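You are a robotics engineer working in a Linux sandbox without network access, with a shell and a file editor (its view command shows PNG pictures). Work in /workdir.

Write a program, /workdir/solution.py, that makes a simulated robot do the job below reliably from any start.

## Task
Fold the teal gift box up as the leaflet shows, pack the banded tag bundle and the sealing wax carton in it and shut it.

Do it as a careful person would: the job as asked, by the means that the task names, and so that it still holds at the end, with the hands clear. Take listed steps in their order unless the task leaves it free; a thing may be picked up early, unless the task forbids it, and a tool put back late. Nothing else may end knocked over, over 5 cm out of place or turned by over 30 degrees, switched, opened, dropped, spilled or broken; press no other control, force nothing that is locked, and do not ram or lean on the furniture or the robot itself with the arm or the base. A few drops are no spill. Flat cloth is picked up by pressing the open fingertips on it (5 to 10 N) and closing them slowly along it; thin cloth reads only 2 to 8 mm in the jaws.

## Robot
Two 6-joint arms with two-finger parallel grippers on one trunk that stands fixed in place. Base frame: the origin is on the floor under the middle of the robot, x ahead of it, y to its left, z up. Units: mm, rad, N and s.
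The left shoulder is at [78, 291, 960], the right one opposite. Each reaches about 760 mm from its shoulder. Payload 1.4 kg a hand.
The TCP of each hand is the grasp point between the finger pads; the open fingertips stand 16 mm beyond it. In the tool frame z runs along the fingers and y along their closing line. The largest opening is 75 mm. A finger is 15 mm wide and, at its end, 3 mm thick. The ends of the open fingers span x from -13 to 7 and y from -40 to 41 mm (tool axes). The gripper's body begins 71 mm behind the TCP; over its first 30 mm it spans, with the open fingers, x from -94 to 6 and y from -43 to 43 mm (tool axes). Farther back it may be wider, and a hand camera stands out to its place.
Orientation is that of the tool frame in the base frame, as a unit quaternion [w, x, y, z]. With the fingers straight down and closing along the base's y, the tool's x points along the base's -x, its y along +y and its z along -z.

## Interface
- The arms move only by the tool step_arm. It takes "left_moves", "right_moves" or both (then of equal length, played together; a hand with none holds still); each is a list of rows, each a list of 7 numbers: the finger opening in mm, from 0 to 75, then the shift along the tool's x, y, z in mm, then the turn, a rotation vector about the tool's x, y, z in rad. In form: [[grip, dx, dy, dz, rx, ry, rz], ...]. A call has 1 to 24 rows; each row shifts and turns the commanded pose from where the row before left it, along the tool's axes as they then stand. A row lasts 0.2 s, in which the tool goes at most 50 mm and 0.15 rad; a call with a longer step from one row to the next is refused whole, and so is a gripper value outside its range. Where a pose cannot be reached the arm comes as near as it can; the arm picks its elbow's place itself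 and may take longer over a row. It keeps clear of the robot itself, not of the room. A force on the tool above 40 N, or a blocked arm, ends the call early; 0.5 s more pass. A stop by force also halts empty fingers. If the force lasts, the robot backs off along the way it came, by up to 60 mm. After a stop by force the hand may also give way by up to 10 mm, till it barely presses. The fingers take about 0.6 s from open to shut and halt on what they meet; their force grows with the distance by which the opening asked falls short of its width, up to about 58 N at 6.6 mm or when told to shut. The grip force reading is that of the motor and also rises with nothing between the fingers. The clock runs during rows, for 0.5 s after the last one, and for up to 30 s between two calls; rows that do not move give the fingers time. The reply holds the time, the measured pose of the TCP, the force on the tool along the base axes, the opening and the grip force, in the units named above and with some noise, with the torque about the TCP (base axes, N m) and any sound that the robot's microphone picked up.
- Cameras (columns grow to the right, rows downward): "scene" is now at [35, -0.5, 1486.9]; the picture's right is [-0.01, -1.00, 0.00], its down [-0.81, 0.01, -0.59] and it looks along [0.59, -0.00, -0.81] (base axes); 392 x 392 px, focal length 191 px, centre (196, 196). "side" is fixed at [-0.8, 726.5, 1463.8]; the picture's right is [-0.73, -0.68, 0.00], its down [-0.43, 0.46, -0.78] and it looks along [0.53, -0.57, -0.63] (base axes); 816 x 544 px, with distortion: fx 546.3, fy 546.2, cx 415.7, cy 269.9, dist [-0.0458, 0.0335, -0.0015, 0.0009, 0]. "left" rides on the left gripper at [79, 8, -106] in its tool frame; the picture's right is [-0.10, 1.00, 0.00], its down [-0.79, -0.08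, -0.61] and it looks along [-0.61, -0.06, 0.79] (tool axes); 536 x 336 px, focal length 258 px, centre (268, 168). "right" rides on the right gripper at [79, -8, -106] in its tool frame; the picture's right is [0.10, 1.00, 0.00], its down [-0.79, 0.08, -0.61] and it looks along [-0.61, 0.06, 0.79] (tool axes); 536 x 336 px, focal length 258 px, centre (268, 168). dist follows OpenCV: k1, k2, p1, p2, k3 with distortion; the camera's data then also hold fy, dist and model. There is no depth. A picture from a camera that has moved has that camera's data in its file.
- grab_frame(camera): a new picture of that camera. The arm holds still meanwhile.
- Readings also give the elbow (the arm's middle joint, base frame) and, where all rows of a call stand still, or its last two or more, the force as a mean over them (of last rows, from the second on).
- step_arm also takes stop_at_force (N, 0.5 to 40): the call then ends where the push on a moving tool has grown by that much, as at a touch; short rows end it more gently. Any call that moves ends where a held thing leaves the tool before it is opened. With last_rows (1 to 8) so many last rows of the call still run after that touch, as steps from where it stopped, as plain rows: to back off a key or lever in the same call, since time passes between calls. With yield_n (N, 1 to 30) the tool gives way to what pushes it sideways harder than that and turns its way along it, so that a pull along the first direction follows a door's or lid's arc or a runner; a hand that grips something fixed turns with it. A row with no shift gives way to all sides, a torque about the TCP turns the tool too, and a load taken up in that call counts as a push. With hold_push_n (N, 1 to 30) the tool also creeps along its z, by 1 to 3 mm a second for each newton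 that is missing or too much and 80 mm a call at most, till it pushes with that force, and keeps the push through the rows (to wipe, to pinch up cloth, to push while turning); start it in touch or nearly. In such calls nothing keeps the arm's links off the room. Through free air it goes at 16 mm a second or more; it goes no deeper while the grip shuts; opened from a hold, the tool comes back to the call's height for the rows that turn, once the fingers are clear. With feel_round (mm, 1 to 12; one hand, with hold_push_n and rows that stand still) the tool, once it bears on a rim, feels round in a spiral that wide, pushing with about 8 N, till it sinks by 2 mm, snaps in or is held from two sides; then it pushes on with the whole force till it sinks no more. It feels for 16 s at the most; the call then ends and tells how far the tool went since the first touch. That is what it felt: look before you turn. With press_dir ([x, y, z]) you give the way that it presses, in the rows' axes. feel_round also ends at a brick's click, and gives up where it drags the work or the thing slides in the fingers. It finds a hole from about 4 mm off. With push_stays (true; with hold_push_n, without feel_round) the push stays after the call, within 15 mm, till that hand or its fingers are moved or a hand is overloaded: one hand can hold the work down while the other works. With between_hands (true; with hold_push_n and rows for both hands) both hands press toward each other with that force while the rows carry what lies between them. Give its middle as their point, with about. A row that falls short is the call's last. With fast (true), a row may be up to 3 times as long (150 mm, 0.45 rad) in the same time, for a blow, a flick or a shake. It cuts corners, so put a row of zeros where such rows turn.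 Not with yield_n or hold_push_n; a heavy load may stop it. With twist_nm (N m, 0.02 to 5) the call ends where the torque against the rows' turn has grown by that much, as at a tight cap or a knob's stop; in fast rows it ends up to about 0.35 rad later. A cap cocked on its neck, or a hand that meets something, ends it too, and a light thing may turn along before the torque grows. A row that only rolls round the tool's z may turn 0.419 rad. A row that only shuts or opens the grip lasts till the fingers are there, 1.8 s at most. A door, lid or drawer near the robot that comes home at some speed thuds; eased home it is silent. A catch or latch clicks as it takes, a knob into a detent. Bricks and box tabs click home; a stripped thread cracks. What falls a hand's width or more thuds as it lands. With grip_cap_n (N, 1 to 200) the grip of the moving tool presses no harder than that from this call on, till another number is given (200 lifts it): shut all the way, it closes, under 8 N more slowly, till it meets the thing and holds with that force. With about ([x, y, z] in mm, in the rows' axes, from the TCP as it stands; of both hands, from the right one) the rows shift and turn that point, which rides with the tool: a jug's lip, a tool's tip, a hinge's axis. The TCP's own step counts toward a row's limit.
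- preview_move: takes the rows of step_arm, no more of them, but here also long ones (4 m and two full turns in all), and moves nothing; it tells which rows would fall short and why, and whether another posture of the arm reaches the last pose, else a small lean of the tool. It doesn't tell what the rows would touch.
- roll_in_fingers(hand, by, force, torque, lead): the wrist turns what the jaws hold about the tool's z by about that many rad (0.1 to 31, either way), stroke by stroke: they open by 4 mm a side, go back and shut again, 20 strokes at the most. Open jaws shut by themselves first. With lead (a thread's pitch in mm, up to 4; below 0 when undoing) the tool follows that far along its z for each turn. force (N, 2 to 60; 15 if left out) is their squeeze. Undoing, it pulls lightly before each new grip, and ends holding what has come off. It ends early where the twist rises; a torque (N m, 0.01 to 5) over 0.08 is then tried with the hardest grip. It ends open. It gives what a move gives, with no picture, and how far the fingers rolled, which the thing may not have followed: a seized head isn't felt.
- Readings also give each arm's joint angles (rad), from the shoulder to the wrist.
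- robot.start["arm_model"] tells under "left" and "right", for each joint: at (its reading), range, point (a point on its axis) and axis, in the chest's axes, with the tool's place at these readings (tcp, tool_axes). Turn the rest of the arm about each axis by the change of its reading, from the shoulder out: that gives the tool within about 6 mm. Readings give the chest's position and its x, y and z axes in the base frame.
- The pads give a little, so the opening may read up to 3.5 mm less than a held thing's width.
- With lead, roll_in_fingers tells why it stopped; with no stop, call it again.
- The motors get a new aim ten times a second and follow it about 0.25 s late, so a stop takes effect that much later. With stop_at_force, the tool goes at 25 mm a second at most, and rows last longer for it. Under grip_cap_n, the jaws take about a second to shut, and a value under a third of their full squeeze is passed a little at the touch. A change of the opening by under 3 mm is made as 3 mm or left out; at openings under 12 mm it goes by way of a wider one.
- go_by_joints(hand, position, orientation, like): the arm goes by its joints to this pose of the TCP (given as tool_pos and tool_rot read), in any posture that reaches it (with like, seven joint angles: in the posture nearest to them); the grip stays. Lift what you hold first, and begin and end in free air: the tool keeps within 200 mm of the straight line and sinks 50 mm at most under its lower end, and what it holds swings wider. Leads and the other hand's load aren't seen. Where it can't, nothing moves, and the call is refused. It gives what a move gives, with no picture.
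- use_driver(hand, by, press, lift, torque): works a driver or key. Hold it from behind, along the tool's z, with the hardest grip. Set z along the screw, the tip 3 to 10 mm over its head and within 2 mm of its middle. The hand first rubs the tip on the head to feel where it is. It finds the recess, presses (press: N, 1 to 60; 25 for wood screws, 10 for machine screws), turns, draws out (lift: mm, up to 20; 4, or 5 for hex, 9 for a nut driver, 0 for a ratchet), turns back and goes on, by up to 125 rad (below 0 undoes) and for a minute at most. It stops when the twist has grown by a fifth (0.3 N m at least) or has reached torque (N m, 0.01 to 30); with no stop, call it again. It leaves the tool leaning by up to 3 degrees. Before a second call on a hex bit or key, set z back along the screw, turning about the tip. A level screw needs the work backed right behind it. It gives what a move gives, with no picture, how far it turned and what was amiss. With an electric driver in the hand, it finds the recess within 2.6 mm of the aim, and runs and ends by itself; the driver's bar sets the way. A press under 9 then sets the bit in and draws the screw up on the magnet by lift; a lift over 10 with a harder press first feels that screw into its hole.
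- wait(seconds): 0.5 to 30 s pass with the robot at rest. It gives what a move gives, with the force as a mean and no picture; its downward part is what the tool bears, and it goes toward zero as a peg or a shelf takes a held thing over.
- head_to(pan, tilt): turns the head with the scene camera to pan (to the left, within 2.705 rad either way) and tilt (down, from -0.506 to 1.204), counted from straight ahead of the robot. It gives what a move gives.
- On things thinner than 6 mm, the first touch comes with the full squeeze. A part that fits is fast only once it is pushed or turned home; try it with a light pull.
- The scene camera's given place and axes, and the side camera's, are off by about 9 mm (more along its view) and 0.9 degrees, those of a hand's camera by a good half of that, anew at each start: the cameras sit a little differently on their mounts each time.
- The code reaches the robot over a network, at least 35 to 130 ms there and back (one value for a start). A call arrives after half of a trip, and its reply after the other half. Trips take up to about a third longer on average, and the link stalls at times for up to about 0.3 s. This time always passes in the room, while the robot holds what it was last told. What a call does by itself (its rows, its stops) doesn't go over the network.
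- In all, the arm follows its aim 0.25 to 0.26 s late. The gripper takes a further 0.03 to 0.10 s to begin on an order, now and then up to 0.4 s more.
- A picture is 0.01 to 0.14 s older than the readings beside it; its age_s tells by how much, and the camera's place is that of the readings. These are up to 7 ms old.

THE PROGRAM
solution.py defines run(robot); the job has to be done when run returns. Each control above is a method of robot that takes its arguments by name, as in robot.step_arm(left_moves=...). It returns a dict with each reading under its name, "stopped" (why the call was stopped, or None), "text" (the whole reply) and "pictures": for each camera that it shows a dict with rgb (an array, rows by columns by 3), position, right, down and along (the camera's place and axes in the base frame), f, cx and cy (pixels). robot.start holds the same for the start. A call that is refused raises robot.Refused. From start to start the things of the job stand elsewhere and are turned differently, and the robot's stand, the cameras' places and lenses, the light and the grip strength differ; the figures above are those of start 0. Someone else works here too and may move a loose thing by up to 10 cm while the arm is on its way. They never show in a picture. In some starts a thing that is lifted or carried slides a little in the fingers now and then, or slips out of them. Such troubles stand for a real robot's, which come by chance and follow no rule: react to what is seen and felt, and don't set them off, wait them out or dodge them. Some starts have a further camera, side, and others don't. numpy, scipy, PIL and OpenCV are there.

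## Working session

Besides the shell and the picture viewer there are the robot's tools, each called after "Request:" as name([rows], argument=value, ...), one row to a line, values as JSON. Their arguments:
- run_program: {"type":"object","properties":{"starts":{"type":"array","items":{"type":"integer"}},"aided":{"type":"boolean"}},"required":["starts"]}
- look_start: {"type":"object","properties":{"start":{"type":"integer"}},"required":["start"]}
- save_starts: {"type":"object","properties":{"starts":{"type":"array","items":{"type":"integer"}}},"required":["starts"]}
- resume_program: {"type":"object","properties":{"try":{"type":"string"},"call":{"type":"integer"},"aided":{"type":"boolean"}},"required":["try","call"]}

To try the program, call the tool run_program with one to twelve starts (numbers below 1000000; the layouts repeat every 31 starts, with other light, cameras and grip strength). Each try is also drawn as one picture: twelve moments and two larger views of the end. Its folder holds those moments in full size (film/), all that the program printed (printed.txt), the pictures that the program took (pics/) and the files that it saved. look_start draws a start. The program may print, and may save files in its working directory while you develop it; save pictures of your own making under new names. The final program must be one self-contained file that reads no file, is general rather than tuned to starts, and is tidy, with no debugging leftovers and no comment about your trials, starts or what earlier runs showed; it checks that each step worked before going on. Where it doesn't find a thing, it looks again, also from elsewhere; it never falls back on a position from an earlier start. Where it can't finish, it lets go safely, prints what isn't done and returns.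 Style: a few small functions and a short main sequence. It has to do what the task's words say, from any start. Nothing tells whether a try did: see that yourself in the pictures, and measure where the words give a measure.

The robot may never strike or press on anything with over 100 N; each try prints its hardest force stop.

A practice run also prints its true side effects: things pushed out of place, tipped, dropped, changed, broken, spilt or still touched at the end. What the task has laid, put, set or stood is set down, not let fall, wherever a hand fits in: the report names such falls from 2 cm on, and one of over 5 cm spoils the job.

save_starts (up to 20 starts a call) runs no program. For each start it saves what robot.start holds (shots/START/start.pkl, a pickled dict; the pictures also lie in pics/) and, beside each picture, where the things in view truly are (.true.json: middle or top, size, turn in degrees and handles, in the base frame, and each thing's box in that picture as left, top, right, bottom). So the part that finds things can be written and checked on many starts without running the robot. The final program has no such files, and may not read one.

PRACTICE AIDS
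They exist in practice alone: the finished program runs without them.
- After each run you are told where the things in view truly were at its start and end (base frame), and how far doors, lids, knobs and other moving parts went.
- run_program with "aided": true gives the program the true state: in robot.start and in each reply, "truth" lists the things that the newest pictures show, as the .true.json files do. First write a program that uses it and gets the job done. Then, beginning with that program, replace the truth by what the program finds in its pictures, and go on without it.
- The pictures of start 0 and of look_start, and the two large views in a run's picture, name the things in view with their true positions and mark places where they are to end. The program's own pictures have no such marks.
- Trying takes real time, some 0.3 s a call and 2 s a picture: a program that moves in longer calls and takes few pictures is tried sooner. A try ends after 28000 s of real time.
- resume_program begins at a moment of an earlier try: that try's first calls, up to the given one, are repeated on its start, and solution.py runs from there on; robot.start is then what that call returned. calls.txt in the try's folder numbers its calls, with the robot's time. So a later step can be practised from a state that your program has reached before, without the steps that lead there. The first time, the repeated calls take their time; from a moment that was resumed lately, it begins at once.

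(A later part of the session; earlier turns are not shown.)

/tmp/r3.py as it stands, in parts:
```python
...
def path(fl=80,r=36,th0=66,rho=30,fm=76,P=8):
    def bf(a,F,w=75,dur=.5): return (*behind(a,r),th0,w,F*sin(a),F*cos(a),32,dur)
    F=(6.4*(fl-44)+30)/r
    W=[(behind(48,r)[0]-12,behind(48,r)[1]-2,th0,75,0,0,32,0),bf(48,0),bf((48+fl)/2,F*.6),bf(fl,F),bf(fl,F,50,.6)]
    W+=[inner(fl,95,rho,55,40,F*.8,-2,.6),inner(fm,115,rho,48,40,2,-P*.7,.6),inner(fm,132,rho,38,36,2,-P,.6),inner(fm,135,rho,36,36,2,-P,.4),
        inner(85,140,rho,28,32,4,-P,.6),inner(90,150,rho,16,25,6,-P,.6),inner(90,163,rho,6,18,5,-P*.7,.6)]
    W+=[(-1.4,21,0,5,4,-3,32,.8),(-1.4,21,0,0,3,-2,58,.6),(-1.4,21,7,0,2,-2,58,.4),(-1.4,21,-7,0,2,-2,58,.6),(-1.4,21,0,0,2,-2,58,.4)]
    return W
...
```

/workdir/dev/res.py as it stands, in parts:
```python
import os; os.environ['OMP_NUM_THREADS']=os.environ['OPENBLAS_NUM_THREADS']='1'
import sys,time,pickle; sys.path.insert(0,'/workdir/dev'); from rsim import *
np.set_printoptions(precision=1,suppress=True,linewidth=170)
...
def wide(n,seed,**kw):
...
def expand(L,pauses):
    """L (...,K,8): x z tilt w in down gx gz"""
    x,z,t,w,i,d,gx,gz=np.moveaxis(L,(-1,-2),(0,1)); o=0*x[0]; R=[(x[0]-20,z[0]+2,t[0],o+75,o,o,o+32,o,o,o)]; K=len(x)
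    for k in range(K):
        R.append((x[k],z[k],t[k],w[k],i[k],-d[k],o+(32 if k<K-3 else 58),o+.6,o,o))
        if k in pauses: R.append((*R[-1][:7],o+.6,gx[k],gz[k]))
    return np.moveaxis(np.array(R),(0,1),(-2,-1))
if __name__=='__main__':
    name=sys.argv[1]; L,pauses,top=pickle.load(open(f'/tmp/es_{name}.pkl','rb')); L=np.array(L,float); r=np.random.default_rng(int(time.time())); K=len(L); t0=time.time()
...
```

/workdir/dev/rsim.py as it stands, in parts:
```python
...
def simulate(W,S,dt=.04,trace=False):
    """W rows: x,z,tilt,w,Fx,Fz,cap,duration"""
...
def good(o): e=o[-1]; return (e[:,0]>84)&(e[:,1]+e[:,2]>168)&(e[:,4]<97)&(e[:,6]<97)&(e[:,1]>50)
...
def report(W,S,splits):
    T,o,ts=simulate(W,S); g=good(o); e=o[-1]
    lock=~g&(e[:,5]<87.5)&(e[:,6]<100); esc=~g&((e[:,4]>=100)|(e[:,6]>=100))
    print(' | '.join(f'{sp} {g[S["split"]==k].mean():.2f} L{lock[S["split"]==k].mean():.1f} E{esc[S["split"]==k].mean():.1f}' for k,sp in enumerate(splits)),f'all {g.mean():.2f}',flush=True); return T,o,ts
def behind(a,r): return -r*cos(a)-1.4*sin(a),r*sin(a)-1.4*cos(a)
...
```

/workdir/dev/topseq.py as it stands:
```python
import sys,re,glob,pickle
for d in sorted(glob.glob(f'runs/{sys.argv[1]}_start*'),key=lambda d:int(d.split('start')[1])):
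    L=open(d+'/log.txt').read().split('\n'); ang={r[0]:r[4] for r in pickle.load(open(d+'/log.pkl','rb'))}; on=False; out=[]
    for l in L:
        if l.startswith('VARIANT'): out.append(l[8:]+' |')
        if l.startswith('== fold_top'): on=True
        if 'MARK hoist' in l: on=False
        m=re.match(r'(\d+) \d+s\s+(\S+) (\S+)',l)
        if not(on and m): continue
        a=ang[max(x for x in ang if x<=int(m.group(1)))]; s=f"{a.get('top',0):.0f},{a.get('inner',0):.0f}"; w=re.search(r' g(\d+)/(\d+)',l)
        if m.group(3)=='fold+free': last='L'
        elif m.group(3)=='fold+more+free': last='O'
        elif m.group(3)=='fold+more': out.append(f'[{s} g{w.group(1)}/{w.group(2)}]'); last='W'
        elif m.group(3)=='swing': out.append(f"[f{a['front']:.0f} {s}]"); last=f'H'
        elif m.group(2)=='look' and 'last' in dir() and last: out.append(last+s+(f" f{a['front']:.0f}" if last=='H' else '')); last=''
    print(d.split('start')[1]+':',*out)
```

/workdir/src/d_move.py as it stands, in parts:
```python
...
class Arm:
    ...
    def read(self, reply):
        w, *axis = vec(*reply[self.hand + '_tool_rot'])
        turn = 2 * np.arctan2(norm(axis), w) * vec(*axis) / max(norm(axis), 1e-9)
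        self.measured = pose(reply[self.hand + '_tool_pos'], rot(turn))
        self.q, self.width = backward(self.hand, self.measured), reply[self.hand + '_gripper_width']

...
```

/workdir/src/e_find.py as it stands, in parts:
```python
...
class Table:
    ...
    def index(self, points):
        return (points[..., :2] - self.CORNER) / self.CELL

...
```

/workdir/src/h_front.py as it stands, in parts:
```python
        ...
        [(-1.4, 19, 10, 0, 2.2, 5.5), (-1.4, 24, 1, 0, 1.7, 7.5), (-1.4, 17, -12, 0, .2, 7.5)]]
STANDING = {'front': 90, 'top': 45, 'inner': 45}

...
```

```bash
cd /workdir; sed -i "s/if 'MARK hoist' in l: on=False/if 'MARK raise' in l: on=False/; s/last='W'/last='S'/" dev/topseq.py; sed -i "s/        if l.startswith('== fold_top'): on=True/        if l.startswith('== fold_top') and not out: on=True/" dev/topseq.py; python3 dev/topseq.py 059; awk '/== fold_top/{f=1} f' runs/059_start9/log.txt | grep -vE " l (above|grip|hold)" | cut -c1-140 | head -90
```

```text
0: L0,4 L-0,22 [10,118 g19/0] S1,58 O2,88 [f42 -1,42] H-1,67 f19
2: L-1,5 L-0,11 L-2,12 L-2,13 L-0,19 [0,52 g45/16] S-0,26 L1,43 O1,76 [f39 0,44] H0,58 f17 [f44 -1,38] H-1,58 f21
3: L-1,8 L-0,17 L-0,23 [0,64 g44/15] S0,36 O1,68 [f40 1,41] H1,64 f18
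4: L-0,16 L0,28 [5,102 g20/0] S1,59 O1,88 [f45 -1,38] H-1,68 f17
5: L-0,12 L-0,20 L0,26 [0,70 g40/11] S0,39 O1,66 O5,88 [f43 3,36] H3,63 f20
9: L1,15 L0,26 [0,65 g42/13] S0,37 O1,58 O1,87 [f43 -1,40] H-1,66 f20 [f46 -1,37] H-1,63 f22
13: L-1,5 L-2,12 L-0,20 L0,24 [0,68 g42/10] S0,38 O1,59 O4,88 [f43 2,37] H2,64 f19
14: L-2,8 L-0,21 [0,77 g42/9] S1,40 O1,72 O5,88 [f36 4,44] H3,68 f16 [f43 2,38] H3,64 f19
16: L-1,10 L-0,20 L0,22 [0,65 g44/16] S-0,38 L1,51 O1,84 [f40 -0,43] H-0,66 f18 [f44 -2,39] H-1,64 f20
20: L-0,17 L-2,13 L-2,13 L-1,18 [1,19 g20/0] S1,19 L0,37 O1,48 O1,62 O5,88 [f43 2,36] H2,62 f20
23:
25: L-2,6 L-0,20 L1,33 [10,122 g21/0] S1,62 O4,88 [f40 1,41] H2,66 f18
== fold_top
== fold inner
  > fold_move l al0 pi10 fl1 le0 s0.09 c0.03 pair0.09
145 282s look l 80/83 d[-1 3 -3] E[-8 2 1]  | 
149 293s   l fold+free e[3 -1 1] g74/0   inner=15 ffe=73
150 293s look l 63/64 d[2 -1 0] E[-8 0 0]  | 
  > fold_move l al0 pi10 fl1 le0 s0.11 c0.02 pair0.11
154 304s   l fold+free e[5 -0 1] g75/0   inner=26 ffe=71 box[392 114 4]
155 304s look l 57/60 d[1 -1 0] E[-9 -1 0]  | 
155 304s MARK fold 
  > fold_move l al-25 pi0 fl1 le0 s0.13 c0.01 pair0.13
157 312s   l fold+more e[2 -14 7] g42/13   inner=65 ffe=64 box[393 127 4]
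   SURPRISE {'front': np.float64(-1.4140737037657136), 'top': np.float64(26.876153646287687), 'inner': np.float64(26.18194828442736), 'nfe':
159 316s look l 48/67 d[0 -12 -0] E[-10 -7 -0] W nfe:89/79 inner:25/37 top:26/0 ffe:72/64 | inner=37 box[393 132 4]
== fold top
  > fold_move l al0 pi0 fl1 le0 s0.14 c0.00 pair0.14
162 333s   l fold+more+free e[4 -3 2] g75/0   inner=58 ffe=59 far=80 box[393 143 4]
163 333s look l 48/72 d[-3 -6 0] E[-8 -11 -0] W nfe:90/78 inner:30/58 top:44/1 ffe:72/59 | 
  > fold_move l al0 pi0 fl1 le0 s0.04 c0.09 pair0.04
166 347s   l fold+more+free e[3 1 -3] g75/0   inner=87 ffe=75
   SURPRISE {'ffe': np.float64(96.33849264579938)}
167 347s look l 64/88 d[-2 -10 -0] E[-8 -2 -0] W nfe:90/79 inner:51/87 top:40/1 ffe:96/75 | 
167 347s MARK fold 
167 347s MARK fold_top 
== fold_ears
167 347s MARK fold_ears 
== lock_front
== hoist_front
  > pinch_move l si-1 al0 pi0 fl1 ti0 s0.13 c0.00 pair0.00
167 347s SHIFT [386 142 4] -> [416 142 4] 
   SURPRISE {'far': np.float64(73.91722190322815), 'ffe': np.float64(76.25564926346618)}
171 365s look l 81/95 d[-1 0 0] E[-7 -1 -0] W nfe:87/79 inner:53/87 top:37/1 | 
177 377s look l 80/94 d[1 0 -0] E[-6 -0 0] W nfe:85/79 inner:54/87 top:35/1 | near=82 box[422 141 4]
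  > hoist_move r al0 pi0 fl0 le18 s0.09 c0.04 pair0.07
  > press_move l sp2 ro80 le5 to-35 s0.13 c0.01 pair0.00
182 385s look r 103/114 d[1 -4 0] E[-7 3 1] W inner:55/87 top:34/1 | 
185 391s look r 90/100 d[-0 -1 -0] E[-7 3 1] W inner:57/87 top:31/1 | 
187 393s   r above+down e[3 -1 0] g40/0   
188 397s   r grip e[2 1 -2] g2/28   inner=81
190 400s   r swing e[1 3 1] g2/28  h[-1 -1 -0] inner=40 front=43
193 404s look r 106/124 d[-1 -1 -0]  W inner:36/66 top:33/-1 front:15/20 | inner=66 front=20
193 404s MARK hoist_front 
== hoist_front
  > hoist_move r al0 pi0 fl0 le18 s0.09 c0.04 pair0.06
  > press_move l sp2 ro80 le5 to-35 s0.13 c0.01 pair0.00
195 408s look r 105/118 d[1 0 -0] E[-6 5 0] W inner:39/66 top:29/-1 | 
197 411s look r 89/100 d[0 -0 0] E[-6 4 0] W inner:41/66 top:27/-1 | 
199 413s   r above+down e[3 0 1] g40/0   
200 416s   r grip e[0 -0 -7] g2/28   inner=69 front=14
202 420s   r swing e[0 5 1] g2/28  h[-0 -1 0] inner=37 front=46
205 424s look r 101/119 d[-1 -1 -0]  W inner:40/63 top:25/-1 | inner=63 front=22
205 424s MARK hoist_front 
== raise_front
  > raise_move r al-12 pi0 fl0 s0.10 c0.01 pair0.08
  > press_move l sp2 ro80 le5 to-35 s0.13 c0.01 pair0.00
210 431s look r 145/152 d[3 1 1] E[-6 4 0] W inner:41/63 top:24/-1 | 
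213 437s look r 106/110 d[0 -0 0] E[-6 4 0] W inner:42/63 top:24/-1 | 
215 443s   r above+near+swing e[1 5 8] g75/0  h[-1 -3 -0] nfe=90 front=90 near=78 ffe=92 far=75
217 445s   r stay e[1 9 9] g75/0  h[-1 -3 -0] 
218 447s   r out e[-1 -2 0] g75/0   nfe=79 front=45 ffe=75
220 449s look r 92/116 d[-6 -3 0] E[-3 6 1] W inner:42/64 top:33/-1 ffe:80/75 | 
220 449s MARK raise_front 
  > pinch_move l si-1 al0 pi0 fl1 ti0 s0.13 c0.00 pair0.00
221 458s SHIFT [418 150 5] -> [418 110 5] 
225 463s look l 86/101 d[3 3 -0] E[-6 2 1] W nfe:84/79 inner:40/64 top:24/-1 | 
231 472s look l 84/100 d[4 -0 0] E[-6 3 -0] W inner:41/64 top:22/-1 | near=82 box[419 108 6]
== set_upright
  > pinch_move l si1 al40 pi0 fl0 ti0 s0.13 c0.00 pair0.13
235 477s look l 97/106 d[0 -0 1] E[-6 3 0] W inner:41/64 top:22/-1 | 
239 484s MARK set_upright ffe=78 far=81
== roll_over
  > roll_move r al0 pi-10 fl0 s0.07 c0.02 pair0.06
  > pinch_move l si-1 al40 pi30 fl1 ti0 s0.07 c0.06 pair0.00
244 493s look r 105/119 d[4 -3 2] E[-3 6 0] W inner:45/64 top:18/-1 | 
249 500s look r 109/122 d[-1 1 0] E[-3 6 0] W nfe:82/87 inner:46/64 top:17/-1 near:81/90 | 
250 502s   r above+near e[2 -1 1] g75/0   inner=85 front=59 ffe=81 far=78
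251 505s   r 0 e[7 4 11] g75/0  h[1 -3 1] nfe=90 inner=77 front=90 ffe=97 far=75 box[418 112 8]
253 507s   r 1 e[6 8 10] g57/0  h[1 -1 0] inner=84 front=83 ffe=88
254 509s   r 2 e[6 25 17] g50/3  h[1 -1 0] inner=89 top=2
256 510s   r 3 e[5 32 29] g42/2  h[2 -2 1] nfe=94 inner=93 top=3 front=91 ffe=99 far=80
257 513s   r 4 e[7 40 45] g22/27  h[2 -1 0] nfe=90 inner=123 top=12 ffe=90 far=84
259 516s   r 5 e[6 37 43] g9/54  h[1 -0 -0] top=54 far=87
   SURPRISE {'front': np.float64(46.364489598365836), 'top': np.float64(52.307194688350066), 'inner': np.float64(55.8755439618935)}
262 520s look r 71/90 d[-5 -3 -1] E[-2 5 0] W nfe:90/81 inner:56/82 top:52/24 front:46/51 near:90/82 ffe:90/80 | nfe=81 inner=82 top=24 fron
262 520s MARK roll_over 
== roll_over
  > roll_move r al0 pi-40 fl0 s0.03 c0.09 pair0.04
  > pinch_move l si1 al40 pi-30 fl0 ti0 s0.07 c0.06 pair0.00
267 530s look r 36/62 d[-3 1 -2]  W nfe:90/81 inner:56/82 top:51/24 near:90/82 ffe:90/80 | 
272 539s look r 35/64 d[-4 2 0] E[1 5 2] W nfe:90/80 inner:56/82 top:51/24 far:83/89 | 
```

```bash
cd /workdir
cat > /tmp/r13.py <<'E'
import sys; sys.argv=['x']; sys.path.insert(0,'/workdir/dev'); import res; from res import *
ns={}; s=open('/workdir/src/h_front.py').read(); exec(s[s.index('ROLL = '):s.index('STANDING =')],ns)
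L=np.array([(*r,.62,.62) for leg in ns['ROLL'] for r in leg],float); L[:,1]-=1.4
def rep(W,S):
    T,o,ts=simulate(W,S,.05); g=good(o); e=o[-1]
    print(' | '.join(f'{p} {g[S["split"]==k].mean():.2f} t{np.median(e[g&(S["split"]==k),1]) if (g&(S["split"]==k)).any() else 0:.0f}' for k,p in enumerate(res.sp)),f'all {g.mean():.2f}',flush=True); return o
if __name__=='__main__':
    res.sp=((85,2),(65,2),(50,2),(70,20),(55,18),(33,33),(2,65),(24,82))
    o=rep(expand(L,(2,4,6,8,11)),wide(400,1))
    print(o[-1,:64:8,:7].round())
E
python3 /tmp/r13.py; for s in 3 13 0; do grep -E "== roll_over|  r [0-5] |MARK roll|== raise|== hoist" runs/059_start$s/log.txt | cut -c1-120 | head -26; done
```

```text
(85, 2) 0.48 t94 | (65, 2) 0.62 t92 | (50, 2) 0.52 t82 | (70, 20) 0.90 t92 | (55, 18) 0.84 t87 | (33, 33) 0.94 t77 | (2, 65) 0.84 t60 | (24, 82) 0.92 t57 all 0.76
[[ 91.  94.  88.  90.  90.  93.  90.]
 [ 91.  93.  89.  90.  90.  90.  90.]
 [ 91.  95.  87.  90.  90.  92.  90.]
 [ 90.  91.  -2.  90.  89.  90.  93.]
 [ 91.  94.  86.  90.  91.  91.  91.]
 [-24.  92.   1.  90.  75.  80.  75.]
 [ 75.  94.  -2.  90.  88.  86.  90.]
 [ 91.  94.  88.  90.  90.  92.  90.]]
== hoist_front
== raise_front
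== roll_over
299 592s   r 0 e[2 2 13] g75/0  h[-1 -2 -0] near=76 far=91 front=91 nfe=92 inner=68 ffe=96
301 594s   r 1 e[4 7 10] g58/1  h[-0 -0 -0] front=89 nfe=90 inner=77 ffe=90 box[409 147 13]
302 596s   r 2 e[3 19 14] g49/2  h[-0 -0 -0] near=78 top=3 inner=88
304 599s   r 3 e[11 25 30] g41/1  h[3 -1 4] near=80 inner=97
305 602s   r 4 e[12 36 47] g24/25  h[1 1 -2] near=83 top=11 inner=115
307 604s   r 5 e[11 30 47] g16/59  h[2 2 -2] near=86 top=37 inner=120
310 611s MARK roll_over 
== roll_over
321 638s   r 0 e[5 3 13] g75/0  h[2 -3 1] front=90 nfe=90 ffe=92
323 640s   r 1 e[2 5 7] g57/0  h[2 -1 1] front=83 top=17 inner=72 ffe=88
324 642s   r 2 e[1 20 13] g49/1  h[2 -1 1] front=81 top=15 inner=83
326 644s   r 3 e[2 26 10] g40/0  h[4 -4 2] far=83 front=89 top=24 inner=101 ffe=90 box[414 150 16]
327 647s   r 4 e[3 35 27] g22/23  h[4 -1 -0] far=85 top=33 inner=115
329 650s   r 5 e[1 28 26] g9/59  h[2 2 -2] far=88 top=58 inner=122
336 664s MARK roll_over 
== roll_over
346 688s   r 0 e[3 3 15] g75/0  h[1 -2 -0] far=92 front=90 nfe=100 inner=64 ffe=91
348 690s   r 1 e[2 6 6] g57/1  h[1 -1 -1] far=89 front=84 nfe=89 inner=68 ffe=89
349 692s   r 2 e[3 19 11] g50/2  h[2 0 -0] inner=78
351 694s   r 3 e[8 25 16] g40/1  h[3 -3 5] near=82 front=88 top=28 inner=92
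352 697s   r 4 e[7 35 34] g22/20  h[2 -0 -1] near=85 far=90 top=32 inner=110
354 700s   r 5 e[6 28 33] g9/55  h[2 0 -1] near=88 front=91 top=58 inner=122
357 704s MARK roll_over 
== hoist_front
== raise_front
== roll_over
263 541s   r 0 e[5 6 17] g75/2  h[2 -3 1] near=92 nfe=90 front=90 far=80 ffe=91 box[400 150 17]
265 542s   r 1 e[1 7 10] g58/0  h[3 -1 0] front=77 top=5 inner=90 ffe=87
266 545s   r 2 e[1 21 15] g49/2  h[3 -1 0] front=75 inner=98
268 547s   r 3 e[-1 30 7] g42/1  h[5 -4 2] front=84 top=8 inner=120 far=88 ffe=89
269 550s   r 4 e[-1 37 18] g18/27  h[3 -1 0] front=91 top=26 inner=134
271 554s   r 5 e[-3 33 13] g9/50  h[5 0 -0] top=57 inner=122
274 558s MARK roll_over 
== roll_over
285 580s   r 0 e[2 3 14] g75/1  h[-1 -3 1] nfe=93 front=91 top=25 inner=77 ffe=96
287 582s   r 1 e[1 3 4] g57/0  h[-1 -0 -0] nfe=86 front=75 ffe=89 box[392 148 13]
288 584s   r 2 e[1 18 7] g48/1  h[-1 -0 -0] front=76 inner=85
290 586s   r 3 e[-4 25 4] g40/1  h[-1 -2 0] near=89 nfe=89 front=84 top=31 inner=101
291 589s   r 4 e[-2 32 13] g15/30  h[-3 -1 -0] front=90 top=44 inner=124
293 592s   r 5 e[-3 26 9] g9/45  h[-6 1 -0] top=58 inner=121 box[390 142 16]
297 598s MARK roll_over 
== roll_over
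308 626s   r 0 e[5 7 18] g75/1  h[4 -2 1] nfe=90 front=90 inner=78 ffe=93 box[399 166 16]
310 628s   r 1 e[-0 5 8] g57/1  h[3 0 0] front=70 ffe=85
311 630s   r 2 e[-0 18 10] g48/1  h[3 0 0] top=27 inner=86 far=85
313 632s   r 3 e[-2 24 15] g42/2  h[5 -3 2] front=78 top=20 inner=105 far=90 ffe=89
314 634s   r 4 e[-2 42 35] g35/30  h[6 -3 3] front=82 top=-0 inner=125
317 639s MARK roll_over 
== roll_over
== hoist_front
== raise_front
== roll_over
328 653s   r 0 e[2 3 6] g75/0  h[1 -4 1] nfe=90 near=92 front=90 inner=83 ffe=94 far=77
330 655s   r 1 e[1 5 3] g57/0  h[2 -2 0] front=82 inner=91 ffe=88
331 657s   r 2 e[-0 19 9] g50/1  h[1 -2 0] inner=95
333 659s   r 3 e[-0 25 22] g41/1  h[3 -4 3] front=87 top=4 inner=102 far=82
334 662s   r 4 e[1 33 27] g18/26  h[0 -3 0] near=89 front=90 top=32 inner=126 ffe=90 far=86
336 665s   r 5 e[-0 30 24] g9/58  h[1 -1 -0] top=58 inner=122
339 668s MARK roll_over 
== roll_over
351 696s   r 0 e[3 4 15] g75/1  h[-1 -2 0] nfe=93 front=90 top=24 inner=79 ffe=90 far=92
353 698s   r 1 e[-0 6 3] g57/0  h[-1 -0 0] nfe=87 front=76 far=90 box[458 48 12]
354 700s   r 2 e[-3 20 5] g50/2  h[-1 -0 -0] near=84 inner=86
356 702s   r 3 e[-9 28 -1] g40/0  h[-1 -1 0] nfe=89 near=89 front=84 top=25 inner=109
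357 705s   r 4 e[-6 30 5] g16/33  h[-4 -1 -0] front=90 top=43 inner=125 box[458 43 14]
359 707s   r 5 e[-8 22 -1] g9/50  h[-6 0 -0] top=59 inner=121 box[456 38 16]
366 722s MARK roll_over 
== roll_over
376 746s   r 0 e[5 6 7] g75/2  h[-1 -3 1] nfe=90 near=92 front=90 inner=81 ffe=92 box[458 39 17]
378 748s   r 1 e[3 3 1] g58/1  h[-1 -1 0] nfe=88 near=90 front=68 ffe=84
379 750s   r 2 e[2 17 4] g52/30  h[-1 -2 0] top=7 inner=100
381 752s   r 3 e[1 21 5] g44/26  h[-0 -3 0] nfe=91 front=73 top=5 inner=115 ffe=92 far=90
382 754s   r 4 e[3 37 20] g44/32  h[-0 -2 0] nfe=89 front=79 top=0 inner=120 ffe=89 far=88
385 759s MARK roll_over 
== roll_over
```

```bash
cd /workdir && wc -l src/*.py && cat src/g_fold.py
```

```text
   198 src/a_geo.py
    89 src/b_box.py
   335 src/c_see.py
   287 src/d_move.py
    99 src/e_find.py
   277 src/f_plan.py
   218 src/g_fold.py
   186 src/h_front.py
   194 src/i_pack.py
   164 src/j_shut.py
    90 src/k_main.py
  2137 total


# ---------------------------------------------------------------- creasing panels with one hand

# The crease's middle, the heading outward, the panel's length, the angle to fold to, and the angle that has to stay.
FOLDS = {'far': ((94, 0), 0, 51.2, 150, 78), 'near': ((-94, 0), 180, 51.2, 150, 78),
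         'inner': ((0, -144.3), -90, 47.7, 90, 22), 'top': ((0, -137.6), -90, 54.4, 168, 85), 'flap': ((0, 300.6), 90, 42.4, 110, 55),
         'far wing': ((89.6, 235), 0, 42.9, 168, 87), 'near wing': ((-89.6, 235), 180, 42.9, 168, 87)}


DIP = -3.3          # the tilt at which both open fingertips should meet the table
PAIR = ('top', 'inner')
SNAP_CAP, SNAP_END = 19, 88


def bent(rig, name):
    """How far a panel stands up; the two creases at the top of the front wall count as one."""
    angles = rig.belief.angles()
    return sum(angles[one] for one in (PAIR if name in PAIR else [name]))


def expect_all(rig, angles, spread):
    for name, angle in angles.items():
        rig.belief.expect(name, angle, spread)


def expect_bent(rig, name, angle, spread):
    if name not in PAIR:
        return rig.belief.expect(name, angle, spread)
    share = .5 if name == 'top' else .1
    expect_all(rig, {'top': angle * share}, 1 + .3 * share * angle)
    expect_all(rig, {'inner': angle * (1 - share)}, 6 + .35 * angle)
    rig.belief.learn(lambda x: x[Belief.ANGLE + CREASES.index('top'):][:2].sum(), angle, spread)
    rig.belief.loosen(('near', 'far', 'near front ear', 'far front ear'), 2)


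def lift_aims(at, angle, length, goal, tilt, dip, most):
    """One finger pins the card inside the crease, the other clamps the panel's edge, and the hand tips about the first."""
    edge = length * cos(angle) + HALF * sin(angle)
    inset = min((67 if angle < 12 else 69) - edge, most)
    wide, grip = min(75, inset + edge + 9), inset * cos(tilt) + length * max(cos(goal - tilt), 0) + HALF

    def pinned(tilt, force, grip=grip, pace=40, width=inset + edge):
        return at(-inset, 2, tilt, width, -1, (0, -force), pace, grip)
    down = pinned(dip, 25, None, width=wide)
    return dict(above=[at(9 - inset, 70, 0, wide, -1)], land=[at(9 - inset, 28, dip, wide, -1), *landing(down)], level=still(down, 2),
                grip=still(pinned(dip + 1.2 * (angle > 12), 25), 6),
                fold=[pinned(dip + 3, 25), pinned(tilt, 25, pace=22), *still(pinned(tilt, 25), 3)],
                free=[pinned(tilt, 22, 75), pinned(tilt - 5, 12, 75), at(-inset, 7, tilt - 10, 75, -1), at(-inset - 4, 70, 5, 75, -1)])


def overfold_aims(at, angle, length, goal):
    """One finger pins the card far inside the crease; the other draws the standing panel over, its tip on an arc."""
    inset = min(max(52, length + 3), 68 - length * cos(angle) - HALF * sin(angle))
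    arc = [(inset + .58 * inset * cos(a) + HALF * sin(a), .58 * inset * sin(a) - HALF * cos(a) - HALF) for a in np.linspace(58, goal, 9)]
    arc = [(np.degrees(np.arctan2(z, x)), min(np.hypot(x, z), 75)) for x, z in arc]
    way = [tuple(np.array((3, 75)) * (1 - t) + np.array(arc[0]) * t) for t in (.33, .67)] + arc

    def pinned(tilt, width, force, pace=40):
        return at(-inset, 2, tilt, width, -1, (0, -force), pace, width - 1.5 * (force > 20 and width < 72))
    return dict(above=[at(-inset, 70, 3, 75, -1)], land=landing(pinned(3, 75, 20)),
                fold=[pinned(*step, 21 + i, 15) for i, step in enumerate(way[:7])],
                more=[pinned(*step, 27, 25) for step in way[7:]] + still(pinned(*way[-1], 27), 13),
                free=[pinned(*way[7], 18), pinned(*way[4], 10), pinned(15, 75, 4), at(-inset, 10, 10, 75, -1), at(-inset, 70, 5, 75, -1)])


def snap_aims(at, angle, length, tilt):
    """One finger pins the front wall; the other carries the inner wall over by its edge, before its crease has time to give."""
    inset = 68 - length * cos(angle) - HALF * sin(angle)

    def pinned(tilt, fold, force=25, grip=None):
        return at(-inset, 2, tilt, inset * cos(tilt) + length * cos(fold - tilt) + HALF, -1, (0, -force), grip=grip)
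    down, end = at(-inset, 2, 0, 75, -1, (0, -24)), tilt + SNAP_END
    return dict(above=[down.eased(0, 0, 68)], land=landing(down),
                fold=[pinned(.15 * tilt, angle + 8), pinned(.5 * tilt, angle + 30), pinned(.75 * tilt, angle + 53), pinned(.9 * tilt, end - 24)],
                more=still(pinned(tilt, end), 8),
                free=[pinned(tilt, end, 22, 75), pinned(tilt - 5, end, 12, 75), at(-inset, 7, tilt - 10, 75, -1), at(-inset - 4, 70, 5, 75, -1)])


def fold_move(rig, name, snap=False):
    origin, heading, length, goal, _ = FOLDS[name]
    lifting = not snap and (bent(rig, name) < 38 or name == 'inner')

    def build(along, pitch, flip, less, dip=DIP):
        at, angle = across(origin, heading, along, pitch, flip), bent(rig, name)
        if lifting:
            return lift_aims(at, angle, length, goal, 44 - less, dip, 3 if name == 'inner' and angle < 20 else 30)
        return snap_aims(at, angle, length, 44 - less) if snap else overfold_aims(at, angle, length, goal)
    slides = (0, -15, 15) if 'wing' in name else (0, -25, 25) if name in PAIR else (0, -35, 35)
    touches = [other for other in PANELS if name in lineage(other)] + lineage(name)[1:2 + (name == 'inner')]
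    return Move(rig, LEFT, build, touches, along=(slides, .0004), pitch=(range(-20, 21, 10), .003) if bent(rig, name) < 12 else PITCHES,
                flip=FLIPS, less=((0, 8, 15) if lifting or snap else (0,), .006 if snap else .002))


def level(move, dip):
    """Tips the hand till the outer finger rests on the table too."""
    for _ in range(4):
        if dip != DIP:
            move.aims = move.build(**move.option, dip=dip)
            move.do('level')
        if move.rig.outer_share(move.hand, move.aims['level'][0]) > .1:
            return
        dip -= 1.2


def fold(rig, name, wishes=list):
    """Folds a panel again and again till it stays far enough up."""
    goal, enough = FOLDS[name][3:]
    misses = 0
    for cycle in range(12):
        before = bent(rig, name)
        if before > enough - 1.5 * misses * (before > enough - 8):
            return
        move = fold_move(rig, name)
        make_room(rig, [move], wishes, .02 if cycle else .05)
        move.begin()
        done = move.do('above', 'land', grip_cap_n=200)
        if done and 'grip' in move.aims:
            if before < 28:
                level(move, DIP - misses % 3)
            squeeze = min(15 + 1.5 * misses, 19) if before < 28 or name == 'inner' else 26
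            move.do('grip', grip_cap_n=squeeze - 2)
            done = move.do('fold', 'free', grip_cap_n=squeeze)
            expect_bent(rig, name, min(1.2 * before + 18, SET * goal), 15)
        elif done:
            done = move.do('fold', 'more', 'free', grip_cap_n=45)
            expect_bent(rig, name, max(before, SET * goal), 12)
        if not done:
            rig.go({move.hand: [aim.eased() for aim in move.aims['free'][-2:]]}, grip_cap_n=200)
        sight(rig, move.hand, 7, 2.5)
        misses += bent(rig, name) < before + 4
    if bent(rig, name) < enough - 8:
        raise Trouble(f'the {name} crease does not stay folded')


def fold_top(rig, wishes=list):
    """Of two creases so close together, the first to give would take all of a slow fold.
    So the outer one is broken with the strip between them pinned down, and the other by a brisk fold."""
    fold(rig, 'inner', wishes)
    move = fold_move(rig, 'inner', True)
    make_room(rig, [move], wishes, .02)
    move.begin()
    if move.do('above', 'land', grip_cap_n=200):
        move.do('fold', 'more', grip_cap_n=SNAP_CAP)
    move.let_go()
    expect_bent(rig, 'top', 68, 15)
    sight(rig, move.hand, 7, 2.5)
    fold(rig, 'top', wishes)


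# ---------------------------------------------------------------- the ears

EARS = {'front': (RIGHT, -1, 148, 76), 'back': (LEFT, 1, 160, 84)}      # the hand, the sign of v, the angle to fold to, the angle that has to stay


def ear_aims(frames, name, rest, steps, axes):
    """The edge of one open finger swings the ear in; then the jaws squeeze it toward the side wall."""
    side, t = PANELS[name][0], EARS[name.split()[1]][1]
    s, push, squeeze = 1 if side == 'far' else -1, [], []
    outer = np.sign(axes[0, 1]) * s
    point, balls = (0, -outer * 31, TIP), hand_balls(62)[BULK:]
    finger = (balls[balls[:, 1] * outer < 0, :3] - point) @ axes.T
    finger = finger[finger[:, 2] < 22]
    for angle in steps:
        along, inward = t * frames[angle][name][:3, 1], frames[angle][name][:3, 2]
        lead = finger[(finger @ (inward - .3 * along)).argmax()]
        aim, back = touching(frames[angle], name, (118 * s, t * (83.3 + 45 - lead @ along)), axes, 62, point)
        if not push:
            push.append(aim.shifted(*12 * back))
        if angle <= max(110, rest):
            push.append(aim.but(push=-back * 1.3 * np.clip(1.5 * (angle - rest), 0, .65 * angle + 8) / 45, pace=15))
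            continue
        for _ in range(2):
            other = aim.balls()[BULK:][outer * hand_balls(round(aim.opening))[BULK:, 1] > 0]
            width = np.clip(aim.opening - panel_gap(other, frames[angle], side), 4, 62)
            aim = aim.but(opening=width, point=(0, -outer * width / 2, TIP), pace=15)
        squeeze.append(aim)
    return dict(above=[push[0].shifted(0, 0, 52)], down=push[:1], push=push[1:], squeeze=squeeze + still(squeeze[-1], 10),
                free=[aim.eased() for aim in (*squeeze[::-1], *push[:0:-1][:2])] + [push[-2].eased(0, 0, 55)])


def ear_move(rig, name):
    (hand, t, last, _), s = EARS[name.split()[1]], 1 if 'far' in name else -1

    @lru_cache(None)
    def swung(angles):
        rest = dict(angles)[name]
        steps = [rest] + [a for a in (25, 50, 70, 90, 110, 122, 135, 148) if rest + 5 < a < last - 4] + [last]
        return {a: panel_frames({**dict(angles), name: a}) for a in steps}, rest, steps

    def build(flip, yaw, lean, pitch):
        frames, rest, steps = swung(tuple(rig.belief.angles().items()))
        return ear_aims(frames, name, rest, steps, hand_axes(180 - 180 * flip + yaw, lean, yaw, pitch))
    holder = press_move(rig, OTHER[hand], [(0, -45 * t), (-40 * s, -45 * t), (-40 * s, 0)], 13)
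    return Move(rig, hand, build, (name, PANELS[name][0]), holder=holder, flip=((0, 1), .02 * (t < 0)), yaw=((0, -22, 22), .001),
                lean=((0, -10, 12), .002), pitch=((0, -15, 15, -30, 30), .0015))


def fold_ears(rig, names, wishes=list):
    for name in names:
        (_, _, last, enough), side, tried = EARS[name.split()[1]], PANELS[name][0], []
        for attempt in range(4):
            if rig.belief.angles()[name] > enough - 2 * attempt:
                break
            move = ear_move(rig, name)
            move.costs[tried] += .03
            make_room(rig, [move], wishes, .02 - .03 * attempt)
            move.begin()
            tried.append(move.number)
            move.do('above', 'down', 'push', 'squeeze', grip_cap_n=14)
            reached = move.lag('squeeze') < 10
            move.let_go()
            rig.belief.expect(name, SET * last if reached else rig.belief.angles()[name], 14 if reached else 25)
            rig.belief.expect(side, rig.belief.angles()[side], 3)
            move.holder.let_go()
            sight(rig, move.hand)
        if rig.belief.angles()[name] < enough - 10:
            raise Trouble(f'the {name} does not stay folded in')
```

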